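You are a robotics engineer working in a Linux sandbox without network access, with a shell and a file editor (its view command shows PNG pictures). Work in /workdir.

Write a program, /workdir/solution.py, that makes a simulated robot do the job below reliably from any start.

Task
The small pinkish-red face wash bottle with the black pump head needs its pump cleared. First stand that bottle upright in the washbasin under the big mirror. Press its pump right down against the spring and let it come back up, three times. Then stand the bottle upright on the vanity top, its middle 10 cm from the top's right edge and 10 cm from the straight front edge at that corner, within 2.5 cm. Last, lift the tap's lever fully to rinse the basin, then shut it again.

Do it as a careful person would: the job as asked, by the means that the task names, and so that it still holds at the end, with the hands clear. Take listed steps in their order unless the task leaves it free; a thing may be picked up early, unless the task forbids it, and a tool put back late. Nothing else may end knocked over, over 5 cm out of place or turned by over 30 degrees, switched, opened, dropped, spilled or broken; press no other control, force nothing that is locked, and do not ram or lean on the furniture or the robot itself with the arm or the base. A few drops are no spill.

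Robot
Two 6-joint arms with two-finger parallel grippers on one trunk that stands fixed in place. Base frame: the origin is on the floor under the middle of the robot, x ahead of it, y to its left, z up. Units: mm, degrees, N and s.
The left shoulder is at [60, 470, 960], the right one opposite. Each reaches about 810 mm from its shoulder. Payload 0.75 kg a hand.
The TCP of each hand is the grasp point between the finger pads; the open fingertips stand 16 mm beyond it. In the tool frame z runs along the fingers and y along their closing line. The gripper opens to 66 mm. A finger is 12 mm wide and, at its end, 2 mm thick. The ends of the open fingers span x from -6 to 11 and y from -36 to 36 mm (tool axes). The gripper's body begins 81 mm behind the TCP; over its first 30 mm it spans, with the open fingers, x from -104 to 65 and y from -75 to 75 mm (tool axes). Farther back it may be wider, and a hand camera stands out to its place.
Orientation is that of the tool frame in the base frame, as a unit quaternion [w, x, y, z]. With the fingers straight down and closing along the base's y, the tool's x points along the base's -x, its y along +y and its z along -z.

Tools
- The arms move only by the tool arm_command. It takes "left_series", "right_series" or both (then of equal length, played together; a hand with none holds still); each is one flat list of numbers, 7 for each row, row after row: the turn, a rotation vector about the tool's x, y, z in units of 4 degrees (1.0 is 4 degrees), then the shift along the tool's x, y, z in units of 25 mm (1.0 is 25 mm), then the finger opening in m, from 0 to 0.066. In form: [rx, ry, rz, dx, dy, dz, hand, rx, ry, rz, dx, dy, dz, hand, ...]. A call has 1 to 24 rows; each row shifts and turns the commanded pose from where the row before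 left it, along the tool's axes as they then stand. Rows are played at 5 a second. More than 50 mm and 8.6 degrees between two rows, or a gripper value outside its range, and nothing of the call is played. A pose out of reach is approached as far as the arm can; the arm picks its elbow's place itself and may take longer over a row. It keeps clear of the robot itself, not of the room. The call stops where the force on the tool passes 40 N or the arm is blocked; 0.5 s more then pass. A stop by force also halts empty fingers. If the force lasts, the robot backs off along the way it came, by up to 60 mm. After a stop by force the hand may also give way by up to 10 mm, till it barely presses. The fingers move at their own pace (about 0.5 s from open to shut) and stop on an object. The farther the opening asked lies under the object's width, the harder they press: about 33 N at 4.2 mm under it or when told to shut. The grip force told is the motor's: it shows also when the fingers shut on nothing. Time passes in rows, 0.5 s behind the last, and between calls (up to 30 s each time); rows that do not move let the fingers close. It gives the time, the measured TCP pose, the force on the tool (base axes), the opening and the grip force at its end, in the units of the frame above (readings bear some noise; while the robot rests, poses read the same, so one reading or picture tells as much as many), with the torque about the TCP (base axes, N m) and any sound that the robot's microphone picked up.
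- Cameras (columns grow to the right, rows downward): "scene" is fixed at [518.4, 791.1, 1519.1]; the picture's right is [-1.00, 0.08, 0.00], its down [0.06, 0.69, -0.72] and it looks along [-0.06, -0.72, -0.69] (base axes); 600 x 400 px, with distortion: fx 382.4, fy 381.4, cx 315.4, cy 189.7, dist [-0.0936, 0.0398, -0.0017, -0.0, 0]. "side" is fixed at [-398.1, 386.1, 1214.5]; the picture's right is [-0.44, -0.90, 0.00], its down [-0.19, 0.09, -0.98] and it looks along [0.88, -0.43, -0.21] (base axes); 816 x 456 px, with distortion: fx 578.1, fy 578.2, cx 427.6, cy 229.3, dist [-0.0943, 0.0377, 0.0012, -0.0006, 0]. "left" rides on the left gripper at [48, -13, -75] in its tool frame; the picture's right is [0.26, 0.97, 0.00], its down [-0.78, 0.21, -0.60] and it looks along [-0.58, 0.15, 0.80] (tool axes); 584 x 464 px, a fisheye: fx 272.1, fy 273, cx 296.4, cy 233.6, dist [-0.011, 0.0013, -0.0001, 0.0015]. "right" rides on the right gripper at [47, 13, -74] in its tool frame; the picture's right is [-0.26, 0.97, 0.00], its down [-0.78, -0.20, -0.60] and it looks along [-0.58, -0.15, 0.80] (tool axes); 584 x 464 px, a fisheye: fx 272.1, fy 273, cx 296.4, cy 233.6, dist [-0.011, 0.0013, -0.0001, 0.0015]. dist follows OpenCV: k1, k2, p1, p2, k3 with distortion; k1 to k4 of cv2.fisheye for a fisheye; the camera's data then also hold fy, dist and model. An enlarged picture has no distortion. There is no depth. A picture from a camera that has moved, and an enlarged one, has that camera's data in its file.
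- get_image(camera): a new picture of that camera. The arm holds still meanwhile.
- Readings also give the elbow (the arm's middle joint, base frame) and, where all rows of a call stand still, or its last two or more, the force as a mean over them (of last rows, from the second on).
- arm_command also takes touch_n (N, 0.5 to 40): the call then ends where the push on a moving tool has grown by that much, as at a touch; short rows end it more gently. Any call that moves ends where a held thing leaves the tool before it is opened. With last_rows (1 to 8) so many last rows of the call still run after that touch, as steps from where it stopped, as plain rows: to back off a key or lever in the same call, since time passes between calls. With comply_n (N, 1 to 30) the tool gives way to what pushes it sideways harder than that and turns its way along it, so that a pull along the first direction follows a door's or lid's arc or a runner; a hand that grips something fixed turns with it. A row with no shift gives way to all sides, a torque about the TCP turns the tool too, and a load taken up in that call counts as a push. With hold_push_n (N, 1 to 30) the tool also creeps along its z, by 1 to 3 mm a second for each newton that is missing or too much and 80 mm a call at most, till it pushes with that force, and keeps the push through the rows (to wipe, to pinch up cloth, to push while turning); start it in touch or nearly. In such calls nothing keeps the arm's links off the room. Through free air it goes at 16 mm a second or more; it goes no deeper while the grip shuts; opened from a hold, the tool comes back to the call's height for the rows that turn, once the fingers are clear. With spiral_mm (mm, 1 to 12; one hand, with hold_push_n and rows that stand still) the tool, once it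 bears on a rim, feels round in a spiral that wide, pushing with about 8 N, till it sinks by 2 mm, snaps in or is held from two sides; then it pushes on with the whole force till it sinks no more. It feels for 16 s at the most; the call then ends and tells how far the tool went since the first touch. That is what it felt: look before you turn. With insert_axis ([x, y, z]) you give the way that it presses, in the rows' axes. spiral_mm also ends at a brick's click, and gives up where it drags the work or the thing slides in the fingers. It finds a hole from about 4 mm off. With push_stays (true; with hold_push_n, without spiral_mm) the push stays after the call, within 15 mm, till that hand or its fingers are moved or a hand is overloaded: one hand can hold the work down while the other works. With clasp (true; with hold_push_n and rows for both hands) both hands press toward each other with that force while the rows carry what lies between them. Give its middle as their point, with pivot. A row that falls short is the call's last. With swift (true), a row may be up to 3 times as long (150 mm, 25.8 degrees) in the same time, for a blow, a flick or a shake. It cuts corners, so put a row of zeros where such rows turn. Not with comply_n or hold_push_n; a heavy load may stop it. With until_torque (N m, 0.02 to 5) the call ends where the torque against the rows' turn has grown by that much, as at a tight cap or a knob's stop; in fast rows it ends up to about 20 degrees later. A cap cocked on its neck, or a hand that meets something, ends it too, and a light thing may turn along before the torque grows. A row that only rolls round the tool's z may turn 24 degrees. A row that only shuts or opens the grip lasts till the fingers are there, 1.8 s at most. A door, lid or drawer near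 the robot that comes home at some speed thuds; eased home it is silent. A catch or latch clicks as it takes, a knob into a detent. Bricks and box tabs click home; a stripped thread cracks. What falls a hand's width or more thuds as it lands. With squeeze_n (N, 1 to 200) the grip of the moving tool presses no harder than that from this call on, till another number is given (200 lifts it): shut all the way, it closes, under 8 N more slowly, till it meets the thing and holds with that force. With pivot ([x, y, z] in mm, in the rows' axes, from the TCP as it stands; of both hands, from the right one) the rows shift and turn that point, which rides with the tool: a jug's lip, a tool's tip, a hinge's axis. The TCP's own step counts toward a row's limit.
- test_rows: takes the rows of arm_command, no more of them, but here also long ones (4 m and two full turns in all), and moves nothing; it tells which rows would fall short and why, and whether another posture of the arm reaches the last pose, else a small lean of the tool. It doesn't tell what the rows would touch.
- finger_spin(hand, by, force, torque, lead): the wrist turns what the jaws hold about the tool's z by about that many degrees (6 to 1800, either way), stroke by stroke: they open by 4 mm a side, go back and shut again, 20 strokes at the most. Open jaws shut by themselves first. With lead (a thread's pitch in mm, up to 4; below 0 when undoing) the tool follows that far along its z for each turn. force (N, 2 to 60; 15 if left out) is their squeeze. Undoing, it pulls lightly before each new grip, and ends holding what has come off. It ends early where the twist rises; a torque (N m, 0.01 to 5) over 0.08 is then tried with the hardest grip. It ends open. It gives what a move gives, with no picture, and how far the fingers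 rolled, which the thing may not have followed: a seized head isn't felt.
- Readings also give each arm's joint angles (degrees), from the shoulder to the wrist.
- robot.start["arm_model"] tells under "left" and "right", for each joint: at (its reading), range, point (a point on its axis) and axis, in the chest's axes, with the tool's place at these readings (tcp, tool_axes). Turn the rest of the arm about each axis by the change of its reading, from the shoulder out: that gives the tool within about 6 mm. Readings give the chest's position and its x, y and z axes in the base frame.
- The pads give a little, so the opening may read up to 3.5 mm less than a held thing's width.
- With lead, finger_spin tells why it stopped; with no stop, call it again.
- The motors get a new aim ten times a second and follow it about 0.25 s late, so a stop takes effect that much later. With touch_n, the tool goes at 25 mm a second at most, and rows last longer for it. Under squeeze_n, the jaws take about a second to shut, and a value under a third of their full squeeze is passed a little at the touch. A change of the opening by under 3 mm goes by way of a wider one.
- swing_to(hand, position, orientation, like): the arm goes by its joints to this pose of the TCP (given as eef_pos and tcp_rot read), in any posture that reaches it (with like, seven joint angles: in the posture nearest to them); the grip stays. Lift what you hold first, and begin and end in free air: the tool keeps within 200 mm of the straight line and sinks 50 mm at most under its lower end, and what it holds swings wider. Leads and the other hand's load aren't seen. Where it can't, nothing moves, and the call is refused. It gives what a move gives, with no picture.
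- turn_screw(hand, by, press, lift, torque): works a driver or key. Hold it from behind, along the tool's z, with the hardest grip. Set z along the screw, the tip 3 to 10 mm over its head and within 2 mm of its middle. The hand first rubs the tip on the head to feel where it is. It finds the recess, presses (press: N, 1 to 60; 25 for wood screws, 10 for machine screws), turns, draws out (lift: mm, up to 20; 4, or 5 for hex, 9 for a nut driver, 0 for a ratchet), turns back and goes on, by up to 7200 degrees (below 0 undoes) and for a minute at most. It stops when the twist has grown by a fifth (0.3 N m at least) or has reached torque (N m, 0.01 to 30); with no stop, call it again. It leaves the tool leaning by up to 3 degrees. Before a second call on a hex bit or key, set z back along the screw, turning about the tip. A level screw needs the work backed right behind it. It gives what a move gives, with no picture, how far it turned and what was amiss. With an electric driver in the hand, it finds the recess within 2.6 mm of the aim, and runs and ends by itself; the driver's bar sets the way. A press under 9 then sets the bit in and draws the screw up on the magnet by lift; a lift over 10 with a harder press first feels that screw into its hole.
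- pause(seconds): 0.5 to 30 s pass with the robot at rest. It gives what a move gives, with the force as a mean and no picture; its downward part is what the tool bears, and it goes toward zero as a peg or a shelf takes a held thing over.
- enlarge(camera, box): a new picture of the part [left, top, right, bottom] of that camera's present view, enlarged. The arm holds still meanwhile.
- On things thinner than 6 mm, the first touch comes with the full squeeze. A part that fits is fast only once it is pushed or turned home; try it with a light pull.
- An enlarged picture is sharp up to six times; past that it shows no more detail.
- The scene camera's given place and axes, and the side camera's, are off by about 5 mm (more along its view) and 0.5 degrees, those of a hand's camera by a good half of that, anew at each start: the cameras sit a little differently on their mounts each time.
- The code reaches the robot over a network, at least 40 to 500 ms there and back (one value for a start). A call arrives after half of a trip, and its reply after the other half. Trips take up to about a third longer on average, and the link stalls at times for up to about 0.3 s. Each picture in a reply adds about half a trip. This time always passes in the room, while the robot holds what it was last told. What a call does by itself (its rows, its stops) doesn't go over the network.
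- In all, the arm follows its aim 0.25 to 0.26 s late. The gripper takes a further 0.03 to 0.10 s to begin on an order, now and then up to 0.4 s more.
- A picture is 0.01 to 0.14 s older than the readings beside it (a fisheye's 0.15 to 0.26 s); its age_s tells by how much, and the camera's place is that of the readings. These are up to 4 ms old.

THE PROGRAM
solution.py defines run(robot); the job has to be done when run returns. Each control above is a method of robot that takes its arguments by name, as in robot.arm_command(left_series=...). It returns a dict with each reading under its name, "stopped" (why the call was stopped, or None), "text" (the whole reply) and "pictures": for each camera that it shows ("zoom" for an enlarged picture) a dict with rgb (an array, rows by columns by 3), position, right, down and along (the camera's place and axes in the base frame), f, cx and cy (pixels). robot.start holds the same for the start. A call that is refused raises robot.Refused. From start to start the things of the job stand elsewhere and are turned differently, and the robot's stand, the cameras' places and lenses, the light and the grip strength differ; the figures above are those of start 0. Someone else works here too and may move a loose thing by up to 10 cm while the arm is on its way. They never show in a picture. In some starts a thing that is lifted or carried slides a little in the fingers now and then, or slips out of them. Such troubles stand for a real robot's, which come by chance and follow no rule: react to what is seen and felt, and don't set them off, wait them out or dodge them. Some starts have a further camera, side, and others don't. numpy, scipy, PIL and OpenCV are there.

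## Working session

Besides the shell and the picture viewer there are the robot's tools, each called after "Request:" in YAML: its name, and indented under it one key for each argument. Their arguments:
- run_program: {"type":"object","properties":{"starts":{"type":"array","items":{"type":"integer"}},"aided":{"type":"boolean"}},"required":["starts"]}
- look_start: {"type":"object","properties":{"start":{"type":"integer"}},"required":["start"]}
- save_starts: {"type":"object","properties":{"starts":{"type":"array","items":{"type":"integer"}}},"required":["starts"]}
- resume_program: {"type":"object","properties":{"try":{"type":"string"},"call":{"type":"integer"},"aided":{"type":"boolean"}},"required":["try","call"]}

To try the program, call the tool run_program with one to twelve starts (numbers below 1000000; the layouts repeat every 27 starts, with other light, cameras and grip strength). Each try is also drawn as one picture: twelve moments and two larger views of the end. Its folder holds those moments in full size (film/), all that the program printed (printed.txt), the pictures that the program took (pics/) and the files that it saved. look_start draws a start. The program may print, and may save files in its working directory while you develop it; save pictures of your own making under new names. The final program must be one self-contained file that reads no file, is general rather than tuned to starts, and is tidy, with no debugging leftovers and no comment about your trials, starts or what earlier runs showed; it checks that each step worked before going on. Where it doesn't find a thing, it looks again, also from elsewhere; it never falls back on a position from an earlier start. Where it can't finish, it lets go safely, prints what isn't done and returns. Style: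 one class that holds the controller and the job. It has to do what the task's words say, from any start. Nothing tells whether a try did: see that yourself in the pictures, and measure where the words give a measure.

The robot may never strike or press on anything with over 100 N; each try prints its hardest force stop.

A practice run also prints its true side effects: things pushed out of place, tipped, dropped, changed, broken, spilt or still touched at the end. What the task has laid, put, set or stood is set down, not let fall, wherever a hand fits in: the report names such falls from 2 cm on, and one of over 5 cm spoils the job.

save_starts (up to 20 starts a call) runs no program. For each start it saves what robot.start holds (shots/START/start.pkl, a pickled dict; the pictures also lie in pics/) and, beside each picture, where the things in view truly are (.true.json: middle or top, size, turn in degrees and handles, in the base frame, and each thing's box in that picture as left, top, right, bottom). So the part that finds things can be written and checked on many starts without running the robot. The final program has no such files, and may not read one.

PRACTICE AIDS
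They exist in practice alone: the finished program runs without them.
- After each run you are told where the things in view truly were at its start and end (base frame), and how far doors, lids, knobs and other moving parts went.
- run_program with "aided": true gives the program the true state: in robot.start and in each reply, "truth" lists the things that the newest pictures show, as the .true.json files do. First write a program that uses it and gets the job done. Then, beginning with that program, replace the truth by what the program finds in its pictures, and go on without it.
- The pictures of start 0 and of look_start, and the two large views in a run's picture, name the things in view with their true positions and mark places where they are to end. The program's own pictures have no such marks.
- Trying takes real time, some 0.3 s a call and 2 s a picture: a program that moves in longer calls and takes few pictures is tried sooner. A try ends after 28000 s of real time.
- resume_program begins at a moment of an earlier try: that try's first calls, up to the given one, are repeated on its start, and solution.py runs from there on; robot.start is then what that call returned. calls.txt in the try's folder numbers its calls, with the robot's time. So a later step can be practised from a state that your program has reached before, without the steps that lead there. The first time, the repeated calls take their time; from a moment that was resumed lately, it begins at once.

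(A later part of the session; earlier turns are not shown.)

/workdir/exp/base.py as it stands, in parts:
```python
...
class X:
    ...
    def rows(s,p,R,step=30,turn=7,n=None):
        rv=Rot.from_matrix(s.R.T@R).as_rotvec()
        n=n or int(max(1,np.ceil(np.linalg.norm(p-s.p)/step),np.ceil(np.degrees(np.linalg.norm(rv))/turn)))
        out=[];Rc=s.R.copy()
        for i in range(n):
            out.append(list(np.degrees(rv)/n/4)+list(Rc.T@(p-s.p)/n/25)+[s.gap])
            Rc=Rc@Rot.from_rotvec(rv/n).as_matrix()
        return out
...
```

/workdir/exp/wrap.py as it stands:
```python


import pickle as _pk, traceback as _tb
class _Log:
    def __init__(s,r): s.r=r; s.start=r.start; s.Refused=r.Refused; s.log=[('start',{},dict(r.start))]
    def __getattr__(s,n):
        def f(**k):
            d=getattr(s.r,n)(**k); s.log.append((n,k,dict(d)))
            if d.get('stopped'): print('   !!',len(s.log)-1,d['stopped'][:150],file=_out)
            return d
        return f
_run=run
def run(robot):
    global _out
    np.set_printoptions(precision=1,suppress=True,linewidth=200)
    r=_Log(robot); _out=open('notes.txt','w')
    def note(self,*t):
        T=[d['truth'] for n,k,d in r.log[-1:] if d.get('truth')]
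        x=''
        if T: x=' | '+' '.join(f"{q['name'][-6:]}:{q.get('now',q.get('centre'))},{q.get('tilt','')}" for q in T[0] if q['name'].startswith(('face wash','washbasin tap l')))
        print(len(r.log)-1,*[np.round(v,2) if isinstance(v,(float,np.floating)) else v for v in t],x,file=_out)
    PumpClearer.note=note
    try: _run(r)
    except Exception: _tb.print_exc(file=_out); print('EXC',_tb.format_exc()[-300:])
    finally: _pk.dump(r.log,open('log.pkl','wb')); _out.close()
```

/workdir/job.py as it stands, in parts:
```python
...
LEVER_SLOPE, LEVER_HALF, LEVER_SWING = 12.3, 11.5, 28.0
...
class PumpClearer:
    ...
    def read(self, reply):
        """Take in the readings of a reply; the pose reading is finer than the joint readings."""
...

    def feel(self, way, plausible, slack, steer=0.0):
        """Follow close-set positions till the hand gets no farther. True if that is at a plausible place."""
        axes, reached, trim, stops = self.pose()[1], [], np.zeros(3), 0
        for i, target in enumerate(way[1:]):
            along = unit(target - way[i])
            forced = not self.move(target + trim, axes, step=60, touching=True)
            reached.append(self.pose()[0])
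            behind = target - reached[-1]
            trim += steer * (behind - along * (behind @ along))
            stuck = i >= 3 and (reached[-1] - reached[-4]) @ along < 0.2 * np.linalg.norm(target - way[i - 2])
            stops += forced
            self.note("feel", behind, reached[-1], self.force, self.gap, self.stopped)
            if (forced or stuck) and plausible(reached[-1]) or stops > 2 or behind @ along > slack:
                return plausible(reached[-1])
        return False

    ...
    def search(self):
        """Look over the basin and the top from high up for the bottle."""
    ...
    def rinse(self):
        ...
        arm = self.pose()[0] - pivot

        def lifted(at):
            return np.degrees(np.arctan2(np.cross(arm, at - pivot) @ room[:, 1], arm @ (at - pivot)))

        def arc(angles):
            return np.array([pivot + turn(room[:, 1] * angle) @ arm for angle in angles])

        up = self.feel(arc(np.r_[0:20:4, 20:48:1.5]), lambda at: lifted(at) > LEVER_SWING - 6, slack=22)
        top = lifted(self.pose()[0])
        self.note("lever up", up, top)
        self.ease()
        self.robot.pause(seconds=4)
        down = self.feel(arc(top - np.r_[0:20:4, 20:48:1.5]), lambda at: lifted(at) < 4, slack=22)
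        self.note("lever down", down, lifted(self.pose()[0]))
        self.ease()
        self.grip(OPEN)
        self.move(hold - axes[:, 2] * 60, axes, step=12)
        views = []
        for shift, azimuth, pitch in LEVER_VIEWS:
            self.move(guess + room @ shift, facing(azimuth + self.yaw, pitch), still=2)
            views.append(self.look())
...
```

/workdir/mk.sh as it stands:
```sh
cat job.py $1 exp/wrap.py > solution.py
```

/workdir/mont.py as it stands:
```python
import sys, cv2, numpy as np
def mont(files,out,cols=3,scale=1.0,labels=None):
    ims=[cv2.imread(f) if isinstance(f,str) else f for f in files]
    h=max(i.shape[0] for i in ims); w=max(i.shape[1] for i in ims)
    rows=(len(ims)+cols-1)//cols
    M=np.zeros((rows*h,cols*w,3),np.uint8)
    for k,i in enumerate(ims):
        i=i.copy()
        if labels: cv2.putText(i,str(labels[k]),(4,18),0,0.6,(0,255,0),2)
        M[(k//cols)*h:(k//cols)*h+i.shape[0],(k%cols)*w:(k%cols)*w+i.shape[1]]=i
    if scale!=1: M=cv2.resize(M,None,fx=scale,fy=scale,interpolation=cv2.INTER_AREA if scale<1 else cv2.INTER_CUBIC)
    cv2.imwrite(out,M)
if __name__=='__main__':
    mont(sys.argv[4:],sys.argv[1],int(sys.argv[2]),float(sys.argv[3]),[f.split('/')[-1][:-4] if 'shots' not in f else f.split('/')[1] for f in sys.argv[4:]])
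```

```bash
cd /workdir && cat runs/009_start3/notes.txt | cut -c1-230 | head -60; cat dev.py; cat show.py
```

```text
24 calibrated [-0.1  0.  -0.4  2.8  0.8 -1.3 -0.2 -0.2 -0.1  1.5  0.9 -0.3] 2224 1416 774 0.4  | bottle:[538.0, -90.0, 898.0],0 e pump:-0.0,  lever:-0.0,
24 drain [533.7 236.6 724. ] 0.62  | bottle:[538.0, -90.0, 898.0],0 e pump:-0.0,  lever:-0.0,
24 corner [ 364.4 -263.1  829.5] -1.17 0.67  | bottle:[538.0, -90.0, 898.0],0 e pump:-0.0,  lever:-0.0,
24 bottle [ 530.4 -101.   829. ] 0.53  | bottle:[538.0, -90.0, 898.0],0 e pump:-0.0,  lever:-0.0,
27 sight 130 [ 531.1 -102.7  828.1] 0.66  | bottle:[538.0, -90.0, 898.0],0 e pump:-0.0,  lever:-0.0,
30 sight 60 [ 530.7 -100.5  829.7] 0.7  | bottle:[538.0, -90.0, 898.0],0 e pump:-0.0,  lever:-0.0,
35 at bottle True [ 0.2 -0.8 -2.1] [-1.   0.9  1.7] 0.54  | bottle:[538.0, -90.0, 898.0],0 e pump:-0.0,  lever:-0.0,
36 gripped 48.6  | bottle:[539.0, -90.0, 899.0],0 e pump:-0.0,  lever:-0.0,
37 carry [-0.6  0.  -2.8] [ 4.2 -4.4 -6.8] None  | bottle:[531.0, -75.0, 901.0],4 e pump:0.7,  lever:-0.0,
38 hold [115.8   7.9  64. ] 4.14 3.88 0.55 22.5  | bottle:[531.0, -75.0, 901.0],4 e pump:0.7,  lever:-0.0,
39 carry [-2.6  2.2 -0. ] [15.3 -6.1 -3.7] None  | bottle:[482.0, 240.0, 966.0],8 e pump:-0.0,  lever:-0.0,
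40 hold [109.6  -1.5  77.5] 7.13 7.11 0.57 22.7  | bottle:[482.0, 240.0, 966.0],8 e pump:-0.0,  lever:-0.0,
41 carry [ 2.3 -0.9  4.5] [1.4 1.7 4.3] None  | bottle:[485.0, 244.0, 822.0],2 e pump:-0.0,  lever:-0.0,
42 hold [108.8  -1.5  79.1] 0.73 1.75 0.57 22.7  | bottle:[485.0, 244.0, 822.0],2 e pump:-0.0,  lever:-0.0,
44 feel [ 0.7  0.7 -0.9] [482.9 229.9 870.6] [ 0.7 -0.6  4.6] 22.7 None  | bottle:[482.0, 246.0, 805.0],0 e pump:-0.0,  lever:-0.0,
45 feel [ 0.7  1.  -0.6] [483.  229.7 867.8] [-0.1  1.   4.3] 22.7 None  | bottle:[482.0, 246.0, 803.0],0 e pump:-0.0,  lever:-0.0,
46 feel [ 0.9  0.9 -1.3] [482.7 229.7 866.1] [-0.1 -1.   5. ] 22.7 None  | bottle:[482.0, 246.0, 801.0],0 e pump:-0.0,  lever:-0.0,
47 feel [ 1.   0.8 -0.5] [482.6 229.8 862.7] [ 0.4 -0.4  4.7] 22.7 None  | bottle:[481.0, 247.0, 798.0],0 e pump:-0.0,  lever:-0.0,
48 feel [1.  0.7 0.3] [482.7 229.9 859.5] [-2.8 -1.1  4.6] 22.7 None  | bottle:[482.0, 246.0, 794.0],0 e pump:-0.0,  lever:-0.0,
49 feel [ 0.7  0.4 -0. ] [482.9 230.3 857.2] [-4.2  0.5  3.6] 22.7 None  | bottle:[482.0, 247.0, 792.0],0 e pump:-0.0,  lever:-0.0,
50 feel [ 0.4  0.3 -0.9] [483.2 230.3 855.7] [-3.3 -0.1  4.8] 22.7 None  | bottle:[482.0, 247.0, 791.0],0 e pump:-0.0,  lever:-0.0,
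51 feel [-0.1  0.8 -3.3] [483.8 229.9 855.6] [-6.1  0.2  8. ] 22.7 None  | bottle:[483.0, 246.0, 791.0],0 e pump:-0.0,  lever:-0.0,
52 feel [-0.2  0.8 -5.8] [483.8 229.9 855.5] [-10.5   1.6  10.3] 22.7 None  | bottle:[483.0, 246.0, 791.0],0 e pump:-0.0,  lever:-0.0,
53 feel [-2.5  0.6 -8.7] [486.1 230.  855.9] [-2.8  1.2 10.6] 22.7 None  | bottle:[485.0, 246.0, 791.0],0 e pump:-0.0,  lever:-0.0,
53 set down True [ 3.3 -3.  -2.4]  | bottle:[485.0, 246.0, 791.0],0 e pump:-0.0,  lever:-0.0,
58 sight 130 [483.9 230.9 719.7] 0.6  | bottle:[483.0, 245.0, 790.0],0 e pump:-0.0,  lever:-0.0,
61 sight 60 [482.9 233.8 722.4] 0.66  | bottle:[483.0, 245.0, 790.0],0 e pump:-0.0,  lever:-0.0,
65 pump [480.7 236.3 721.6] 0.13 0.55  | bottle:[483.0, 245.0, 790.0],0 e pump:-0.0,  lever:-0.0,
69 feel [-0.8 -0.5  0.2] [483.3 234.1 909.9] [ 2.1 -2.2  7.3] 0.0 None  | bottle:[483.0, 245.0, 790.0],0 e pump:-0.0,  lever:-0.0,
70 feel [-0.1 -0.5 -0.1] [482.6 234.1 906.7] [ 2.5 -0.9  6.7] 0.0 None  | bottle:[483.0, 245.0, 791.0],0 e pump:0.5,  lever:-0.0,
71 feel [ 0.2 -0.3 -1.3] [482.3 233.8 904.4] [ 3.1 -1.   7.9] 0.0 None  | bottle:[483.0, 245.0, 791.0],0 e pump:2.7,  lever:-0.0,
72 feel [-0.2 -0.2 -2.1] [482.7 233.7 901.7] [ 4.5 -1.4  9.2] 0.0 None  | bottle:[483.0, 244.0, 791.0],0 e pump:5.3,  lever:-0.0,
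73 feel [-0.5  0.2 -4.4] [483.  233.4 900.5] [ 2.8 -1.1 11.3] 0.0 None  | bottle:[484.0, 244.0, 791.0],0 e pump:6.7,  lever:-0.0,
74 feel [-0.7  0.4 -6.4] [483.2 233.1 899. ] [ 2.4  1.5 12.9] 0.0 None  | bottle:[484.0, 244.0, 791.0],0 e pump:8.1,  lever:-0.0,
75 feel [-0.9  0.7 -7.8] [483.4 232.8 896.8] [ 1.9 -0.1 14.3] 0.0 None  | bottle:[484.0, 244.0, 791.0],1 e pump:10.5,  lever:-0.0,
76 feel [-0.1  0.2 -8.9] [482.6 233.3 894.4] [ 5.3 -1.3 16.2] 0.0 None  | bottle:[484.0, 244.0, 791.0],0 e pump:12.8,  lever:-0.0,
77 feel [ -1.5   0.7 -12.2] [484.  232.9 894.2] [ 7.4 -2.7 21.3] 0.0 None  | bottle:[484.0, 244.0, 791.0],1 e pump:13.0,  lever:-0.0,
78 feel [ -1.7   0.7 -15.8] [484.2 232.8 894.3] [ 9.  -3.9 23.9] 0.0 None  | bottle:[484.0, 244.0, 791.0],1 e pump:13.0,  lever:-0.0,
79 feel [ -1.7   0.6 -19.1] [484.1 232.9 894.2] [ 9.8 -3.4 27.9] 0.0 None  | bottle:[484.0, 244.0, 791.0],1 e pump:13.0,  lever:-0.0,
79 pressed True [  1.7  -0.6 -11.4]  | bottle:[484.0, 244.0, 791.0],1 e pump:13.0,  lever:-0.0,
83 feel [ 0.9 -0.5  1. ] [481.6 234.1 909.1] [ 3.4 -1.4  5.3] 0.0 None  | bottle:[484.0, 244.0, 790.0],0 e pump:-0.0,  lever:-0.0,
84 feel [-0.1  0.1 -1. ] [482.6 233.4 907.6] [-14.7   8.   -0.1] 0.0 None  | bottle:[484.0, 244.0, 790.0],0 e pump:-0.0,  lever:-0.0,
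85 feel [-0.8  0.2 -1.5] [483.2 233.3 904.6] [ 5.1 -3.4  7.3] 0.0 None  | bottle:[484.0, 244.0, 791.0],0 e pump:2.5,  lever:-0.0,
86 feel [-0.2  0.3 -1.6] [482.7 233.3 901.2] [ 7.  -3.9  9.1] 0.0 None  | bottle:[483.0, 244.0, 791.0],0 e pump:5.9,  lever:-0.0,
87 feel [-0.5  0.3 -4.7] [483.  233.3 900.8] [0.5 0.4 9.1] 0.0 None  | bottle:[483.0, 244.0, 791.0],0 e pump:6.2,  lever:-0.0,
88 feel [-0.8  0.4 -6.9] [483.3 233.2 899.5] [ 4.4 -0.9 12.3] 0.0 None  | bottle:[484.0, 244.0, 790.0],0 e pump:7.6,  lever:-0.0,
89 feel [-0.9  0.2 -5.8] [483.4 233.3 894.8] [-0.5  0.9 10.7] 0.0 None  | bottle:[484.0, 244.0, 790.0],0 e pump:12.1,  lever:-0.0,
90 feel [-0.9  0.3 -8.9] [483.4 233.2 894.4] [ 7.5 -4.  15.2] 0.0 None  | bottle:[484.0, 244.0, 790.0],0 e pump:12.5,  lever:-0.0,
91 feel [ -1.2   0.5 -11.9] [483.7 233.  893.9] [10.9 -6.1 20.9] 0.0 None  | bottle:[484.0, 244.0, 790.0],0 e pump:13.0,  lever:-0.0,
92 feel [ -1.3   1.  -15.3] [483.8 232.5 893.9] [ 9.1 -5.3 23.5] 0.0 None  | bottle:[484.0, 244.0, 790.0],0 e pump:13.0,  lever:-0.0,
92 pressed True [  1.3  -1.  -11.7]  | bottle:[484.0, 244.0, 790.0],0 e pump:13.0,  lever:-0.0,
98 feel [ 0.6  0.  -2. ] [481.9 233.5 912.1] [ 3.1 -0.1  5.9] 0.0 None  | bottle:[484.0, 244.0, 790.0],0 e pump:-0.0,  lever:-0.0,
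99 feel [-0.2 -0.2 -2.2] [482.7 233.7 908.8] [-12.8   6.4   0. ] 0.0 None  | bottle:[484.0, 244.0, 790.0],0 e pump:-0.0,  lever:-0.0,
100 feel [-0.6 -0.5 -3.2] [483.  234.  906.3] [ 1.6 -2.4  5.6] 0.0 None  | bottle:[484.0, 244.0, 790.0],0 e pump:0.7,  lever:-0.0,
101 feel [-0.8 -0.3 -3.6] [483.3 233.8 903.2] [-7.4  5.4  5.5] 0.0 None  | bottle:[484.0, 244.0, 790.0],0 e pump:3.8,  lever:-0.0,
102 feel [-1.2 -0.2 -6.4] [483.7 233.7 902.5] [ 2.5  1.3 10.2] 0.0 None  | bottle:[484.0, 244.0, 791.0],0 e pump:4.5,  lever:-0.0,
103 feel [-0.6 -0.2 -6.7] [483.1 233.8 899.3] [ 5.3 -1.  10.5] 0.0 None  | bottle:[484.0, 244.0, 790.0],0 e pump:7.8,  lever:-0.0,
104 feel [-1.  -0.3 -7.9] [483.5 233.8 897. ] [ 5.3 -1.9 13.6] 0.0 None  | bottle:[484.0, 244.0, 790.0],0 e pump:10.1,  lever:-0.0,
105 feel [-0.9  0.1 -9.9] [483.4 233.4 895.4] [ 4.5 -1.7 14.8] 0.0 None  | bottle:[484.0, 244.0, 791.0],0 e pump:11.6,  lever:-0.0,
106 feel [ -1.2  -0.  -11.9] [483.7 233.6 893.9] [ 5.1 -1.  16.2] 0.0 None  | bottle:[484.0, 244.0, 791.0],0 e pump:12.9,  lever:-0.0,
import pickle, numpy as np, cv2, importlib, sys, time, glob
from job import *
from mont import mont
np.set_printoptions(precision=1,suppress=True,linewidth=200)
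class Fake:
    Refused=Exception
    def __init__(s,L): s.start=L[0][2]; s.next=None
    def get_image(s,camera): return s.next
def load(run):
    """controller and hand views of a logged run"""
    L=pickle.load(open(run+'/log.pkl','rb')); r=Fake(L); j=PumpClearer(r); views=[]
    for i,(n,k,d) in enumerate(L[1:]):
        if 'left_eef_pos' in d: j.read(d)
        elif n=='get_image' and k['camera']=='left':
            r.next=d; v=j.look(); v['truth']={t['name']:t for t in d.get('truth',[])}; v['call']=i+1; views.append(v)
    return j,views,L
def draw_bottle(j,v,im,foot,axis,sc=1,col=(0,255,0)):
    e=np.linalg.svd(axis[None])[2][1:]; a=np.radians(np.arange(0,360,8))[:,None]; c=np.cos(a)*e[0]+np.sin(a)*e[1]
    for h,r in [(1,23.5),(50,24.8),(92,24.8),(106,21.2),(120,13.3),(135,13.3),(166.5,11)]:
        for u,w in zip(*j.pixels(v,foot+axis*h+c*r)): cv2.circle(im,(int((u+.5)*sc),int((w+.5)*sc)),0,col,-1)
def crop(j,v,P,h,sc,draw=None):
    im=cv2.resize(v['rgb'][:,:,::-1],None,fx=sc,fy=sc,interpolation=cv2.INTER_CUBIC)
    if draw: draw(im)
    u,w=j.pixels(v,np.array(P,float)); return cv2.getRectSubPix(im,(int(h[0]*sc),int(h[1]*sc)),(float(u*sc),float(w*sc)))
def calibrated(run,n=12):
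    import os
    j,views,L=load(run); j.learn_camera(views[:n]); f=run+'/off.npy'
    if not os.path.exists(f): j.calibrate(views[:n]); np.save(f,j.offsets)
    j.offsets=np.load(f)
    for v in views: v['eye'],v['axes']=j.camera(v,j.offsets)
    return j,views,L
def totrue(P,yaw): return turn([0,0,yaw])@(P-np.array([60,470,0]))+[60,470,0]
import sys,pickle,numpy as np
from mont import mont
L=pickle.load(open(sys.argv[1]+'/log.pkl','rb')); cam=sys.argv[2]
ims=[d['pictures'][cam]['rgb'][:,:,::-1] for *t,d in L[1:] if cam in d.get('pictures',{})]
idx=eval(sys.argv[3]) if len(sys.argv)>3 else range(len(ims))
mont([ims[i] for i in idx],'v/a.png',int(sys.argv[4]) if len(sys.argv)>4 else 4,float(sys.argv[5]) if len(sys.argv)>5 else 0.75,list(idx))
```

```bash
cd /workdir && grep -n -A45 "lever \[" runs/009_start10/notes.txt | sed 's/| bottle:[^ ]* [^ ]* [^ ]* e pump:[-0-9.]*,//' | cut -c1-200 | head -70; grep -A50 "lever up" runs/009_start10/notes.txt | sed 's/| bottle:[^ ]* [^ ]* [^ ]* e pump:[-0-9.]*,//' | tail -12; ls runs/009_start10; cat runs/009_start10/printed.txt
```

```text
79:150 lever [593.6 344.6 960. ] [ 1.7 -0.9  0.7] 0.61    lever:-0.0,
80-155 lever held 25.3 [-0.1 -0.6 -0.6]    lever:0.3,
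81-156 feel [1.3 0.1 2.5] [610.8 344.1 957. ] [  0.    0.  -10.5] 25.3 None    lever:2.6,
82-157 feel [ 2.5 -0.1  4.4] [612.7 344.4 960.9] [  1.7  -0.6 -10.3] 25.3 None    lever:5.5,
83-158 feel [2.8 0.1 4. ] [615.8 344.2 966.9] [  0.3   2.  -13. ] 25.3 None    lever:10.2,
84-159 feel [3.  0.  5.3] [619.4 344.3 971.1] [-19.7   5.6   0. ] 25.5 None    lever:14.2,
85-160 feel [1.9 0.2 4.1] [624.7 344.2 977.3] [-21.8   6.   -0.2] 25.5 None    lever:20.0,
86-161 feel [1.8 0.1 4.3] [626.5 344.3 979. ] [-21.9   6.1   0.4] 25.5 None    lever:21.6,
87-162 feel [2.2 0.1 4.6] [627.7 344.3 980.5] [-20.9   5.8  -1.3] 25.5 None    lever:23.1,
88-163 feel [2.9 0.1 5.3] [628.8 344.3 981.6] [-20.    6.2  -2.3] 25.5 None    lever:24.3,
89-164 feel [3.2 0.1 5.8] [630.3 344.3 982.7] [-22.1   6.   -1.6] 24.4 None    lever:25.8,
90-165 feel [3.2 0.4 5.8] [632.2 344.1 984.3] [-23.5   6.8  -1.1] 24.4 None    lever:27.5,
91-166 feel [4.3 0.2 6.8] [633.  344.3 985. ] [-29.5   7.5  -1.4] 24.4 None    lever:28.0,
92-   !! 167 stopped in row 2 (left hand): the force on the tool passed its limit at 40 N (the readings are from after the stop); the commanded pose is now the mea
93-167 feel [5.9 0.3 8.3] [633.3 344.2 985.1] [ 0.4 -0.9  5.1] 24.4 stopped in row 2 (left hand): the force on the tool passed its limit at 40 N (the readings are from after the stop); the commanded p
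94-167 lever up True 24.45    lever:28.0,
95-170 feel [-4.3  0.3 -2.8] [631.4 344.1 984.8] [27.1 -5.4 -5.2] 24.4 None    lever:27.2,
96-171 feel [-5.6  0.5 -5.1] [628.5 343.9 982.1] [30.  -7.5 -4.7] 24.4 None    lever:24.6,
97-172 feel [-6.6  0.4 -7.9] [625.6 343.9 979.5] [29.8 -8.  -5.3] 24.4 None    lever:21.9,
98-173 feel [-6.9  0.  -9.6] [622.4 344.3 975.6] [26.1 -7.2 -3.9] 24.4 None    lever:18.6,
99-174 feel [ -7.2   0.2 -11.6] [619.7 344.1 971.8] [26.2 -6.9 -3.8] 24.4 None    lever:15.3,
100-175 feel [-4.4  0.2 -7.6] [615.9 344.  965.5] [10.7 -3.5  7.4] 24.4 None    lever:10.6,
101-176 feel [-4.7  0.4 -8.8] [615.1 343.8 964.4] [ 7.  -0.9  6.2] 24.4 None    lever:9.8,
102-177 feel [ -5.4   0.3 -10.9] [614.9 343.9 964.2] [ 8.7 -3.1  5.5] 24.4 None    lever:9.6,
103-178 feel [ -6.3  -0.  -12.7] [615.  344.2 963.7] [ 6.3 -1.2  7.6] 24.4 None    lever:9.3,
104-179 feel [ -6.9   0.3 -14.6] [614.7 343.8 963.2] [ 3.7 -0.9  8.3] 24.4 None    lever:8.9,
105-180 feel [ -6.3   0.2 -14.4] [613.4 344.  960.7] [ 2.4 -0.3  9.3] 24.4 None    lever:6.9,
106-181 feel [ -6.5   0.1 -15.7] [612.9 344.  959.6] [ 2.  -0.2 10.7] 24.4 None    lever:6.1,
107-182 feel [ -6.5   0.1 -16.8] [612.3 344.  958.3] [ 0.7 -0.5 10.1] 24.4 None    lever:5.3,
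108-183 feel [ -6.7   0.4 -18.2] [611.9 343.8 957.3] [-0.9  1.1 10.5] 24.4 None    lever:4.5,
109-184 feel [ -6.6   0.1 -19.2] [611.3 344.  955.9] [-5.5 -2.3 12.2] 24.4 None    lever:3.6,
110-185 feel [ -6.2   0.  -20.5] [610.5 344.1 954.8] [-8.7  0.3 12. ] 24.4 None    lever:2.7,
111-186 feel [ -6.2   0.1 -21.1] [610.1 344.  952.9] [-9.1  0.  13.7] 24.4 None    lever:1.5,
112-187 feel [ -6.    0.2 -22.7] [609.6 344.  952. ] [-10.   -0.1  15.1] 24.4 None    lever:0.9,
113-187 lever down True -0.78    lever:0.9,
114-196 lever after [1.  0.  0.9] 0.59    lever:0.7,
178 feel [ -6.3  -0.  -12.7] [615.  344.2 963.7] [ 6.3 -1.2  7.6] 24.4 None    lever:9.3,
179 feel [ -6.9   0.3 -14.6] [614.7 343.8 963.2] [ 3.7 -0.9  8.3] 24.4 None    lever:8.9,
180 feel [ -6.3   0.2 -14.4] [613.4 344.  960.7] [ 2.4 -0.3  9.3] 24.4 None    lever:6.9,
181 feel [ -6.5   0.1 -15.7] [612.9 344.  959.6] [ 2.  -0.2 10.7] 24.4 None    lever:6.1,
182 feel [ -6.5   0.1 -16.8] [612.3 344.  958.3] [ 0.7 -0.5 10.1] 24.4 None    lever:5.3,
183 feel [ -6.7   0.4 -18.2] [611.9 343.8 957.3] [-0.9  1.1 10.5] 24.4 None    lever:4.5,
184 feel [ -6.6   0.1 -19.2] [611.3 344.  955.9] [-5.5 -2.3 12.2] 24.4 None    lever:3.6,
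185 feel [ -6.2   0.  -20.5] [610.5 344.1 954.8] [-8.7  0.3 12. ] 24.4 None    lever:2.7,
186 feel [ -6.2   0.1 -21.1] [610.1 344.  952.9] [-9.1  0.  13.7] 24.4 None    lever:1.5,
187 feel [ -6.    0.2 -22.7] [609.6 344.  952. ] [-10.   -0.1  15.1] 24.4 None    lever:0.9,
187 lever down True -0.78    lever:0.9,
196 lever after [1.  0.  0.9] 0.59    lever:0.7,
calls.txt
film
film.png
log.pkl
notes.txt
pics
printed.txt
solution.py
```

```bash
cd /workdir && cat > lev.py <<'E'
import sys,glob,re,numpy as np
for run in sorted(glob.glob(f'runs/{sys.argv[1]}_*'),key=lambda r:int(r.split('start')[1])):
    on=False; rows=[]; last=None
    for l in open(run+'/notes.txt'):
        if 'lever held' in l: on=True; continue
        if on and ('lever up' in l or 'lever down' in l):
            print(run[5:],l.split()[2],' '.join(rows[-int(sys.argv[2]):])); rows=[]
        if on and ' feel ' in l:
            v=[np.array(x.split(),float) for x in re.findall(r'\[([^\]]*)\]',l)[:3]]
            a=re.search(r'lever:([-0-9.]+)',l)
            rows.append('%s(d%.1f f%.0f,%.0f b%.0f)'%(a and a.group(1),0 if last is None else np.linalg.norm(v[1]-last),v[2][0],v[2][2],np.linalg.norm(v[0]))); last=v[1]
E
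python3 lev.py 009 7
```

```text
009_start3 up 20.7(d6.4 f-21,-1 b2) 22.5(d2.5 f-20,-2 b2) 24.2(d2.6 f-22,0 b2) 26.3(d2.6 f-22,-1 b2) 27.3(d1.5 f-24,-1 b3) 28.0(d1.1 f-24,2 b5) 28.0(d0.2 f-2,4 b7)
009_start3 down 2.8(d2.0 f6,8 b12) 2.6(d0.4 f0,9 b14) 2.0(d0.9 f2,9 b16) -0.0(d3.1 f0,12 b15) -0.0(d0.3 f3,14 b17) -0.0(d0.1 f4,13 b20) -0.0(d0.1 f-2,16 b22)
009_start7 up 21.0(d7.4 f-24,-0 b3) 22.7(d2.5 f-23,-2 b3) 25.4(d3.7 f-23,-2 b2) 26.9(d2.3 f-23,-2 b2) 28.0(d1.4 f-27,-2 b3) 28.0(d0.4 f-33,-3 b6) 28.0(d0.3 f-0,4 b8)
009_start7 down 4.0(d1.7 f12,4 b2) 2.8(d1.7 f11,4 b3) 2.5(d0.5 f11,4 b5) 0.8(d2.8 f11,4 b5) -0.0(d1.2 f14,8 b6) -0.0(d0.1 f14,9 b9) -0.0(d0.1 f15,9 b11)
009_start8 up 22.2(d1.7 f-20,-2 b4) 23.2(d1.4 f-23,-2 b5) 25.7(d3.6 f-23,-2 b3) 26.7(d1.4 f-21,-3 b4) 28.0(d1.8 f-24,-3 b5) 28.0(d0.3 f-33,-2 b7) 28.0(d0.3 f1,5 b10)
009_start8 down 2.9(d1.7 f4,7 b11) 1.8(d1.6 f1,6 b12) 1.3(d0.8 f0,9 b13) 0.5(d1.1 f2,8 b15) -0.0(d0.8 f3,10 b16) -0.0(d0.1 f1,12 b19) -0.0(d0.1 f-1,12 b21)
009_start9 up 20.7(d6.3 f-25,-4 b4) 22.2(d1.7 f-26,-3 b5) 24.9(d3.9 f-26,-4 b4) 26.3(d1.9 f-25,-4 b4) 28.0(d2.6 f-27,-4 b4) 28.0(d0.2 f-32,-4 b6) 28.0(d0.3 f-9,-0 b9)
009_start9 down 4.3(d1.4 f7,7 b8) 2.3(d3.1 f4,6 b7) 0.8(d2.0 f7,8 b8) -0.0(d1.4 f4,7 b9) -0.0(d0.1 f9,9 b11) -0.0(d0.1 f6,10 b13) -0.0(d0.1 f8,11 b16)
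009_start10 up 21.6(d2.5 f-22,0 b5) 23.1(d1.9 f-21,-1 b5) 24.3(d1.6 f-20,-2 b6) 25.8(d1.9 f-22,-2 b7) 27.5(d2.5 f-24,-1 b7) 28.0(d1.1 f-30,-1 b8) 28.0(d0.3 f0,5 b10)
009_start10 down 6.1(d1.2 f2,11 b17) 5.3(d1.4 f1,10 b18) 4.5(d1.1 f-1,10 b19) 3.6(d1.5 f-6,12 b20) 2.7(d1.4 f-9,12 b21) 1.5(d1.9 f-9,14 b22) 0.9(d1.0 f-10,15 b23)
009_start11 up 22.7(d2.2 f-23,-3 b3) 24.8(d3.1 f-23,-3 b3) 26.6(d1.8 f-24,-3 b4) 27.7(d1.8 f-24,-2 b4) 28.0(d0.6 f-29,-4 b6) 28.0(d0.3 f-37,-5 b8) 28.0(d0.2 f-7,2 b11)
009_start11 down 2.8(d2.1 f5,9 b10) 2.2(d1.1 f4,8 b12) 1.4(d1.1 f3,9 b13) -0.0(d2.3 f4,11 b13) -0.0(d0.2 f5,12 b16) -0.0(d0.1 f2,12 b18) -0.0(d0.2 f3,14 b20)
009_start12 up 19.5(d7.9 f-26,-4 b5) 21.8(d2.8 f-26,-4 b5) 23.5(d2.3 f-26,-4 b5) 26.2(d4.1 f-20,0 b3) 27.4(d1.4 f-25,-4 b4) 28.0(d1.0 f-31,-4 b6) 28.0(d0.4 f-7,1 b8)
009_start12 down 4.7(d0.4 f9,6 b3) 3.0(d2.3 f29,-6 b3) 1.9(d1.8 f14,2 b4) 0.3(d2.7 f8,5 b4) -0.0(d0.6 f12,9 b6) -0.0(d0.0 f13,7 b8) -0.0(d0.1 f14,10 b11)
009_start13 up 22.2(d3.1 f-24,-3 b3) 24.2(d2.6 f-24,-3 b3) 25.8(d2.5 f-22,-2 b3) 27.8(d2.6 f-24,-3 b3) 28.0(d0.5 f-27,-2 b5) 28.0(d0.6 f-36,-3 b7) 28.0(d0.1 f-1,4 b9)
009_start13 down 3.8(d0.3 f-11,-3 b2) 1.7(d3.1 f11,3 b1) 1.2(d1.0 f8,6 b2) -0.0(d1.6 f9,3 b3) -0.0(d0.1 f11,5 b6) -0.0(d0.1 f16,8 b8) -0.0(d0.0 f13,10 b11)
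```

```bash
cd /workdir && python3 - <<'E'
s=open('job.py').read()
s=s.replace('''    def feel(self, way, plausible, slack, steer=0.0):''','''    def feel(self, way, plausible, slack, steer=0.0, firm=np.inf):''')
s=s.replace('''            stops += forced
''','''            halted = i >= 1 and (reached[-1] - reached[-2]) @ along < 0.35 * np.linalg.norm(target - way[i])
            stuck |= halted and np.linalg.norm(self.force) > firm
            stops += forced
''')
s=s.replace('''arc(np.r_[0:20:4, 20:48:1.5]), lambda at: lifted(at) > LEVER_SWING - 6, slack=22)''','''arc(np.r_[0:20:4, 20:48:1.0]), lambda at: lifted(at) > LEVER_SWING - 6, slack=30, firm=30)''')
s=s.replace('''arc(top - np.r_[0:20:4, 20:48:1.5]), lambda at: lifted(at) < 4, slack=22)''','''arc(top - np.r_[0:20:4, 20:60:1.5]), lambda at: lifted(at) < 3, slack=40)''')
open('job.py','w').write(s)
E
./mk.sh
```

```text
(no output)
```

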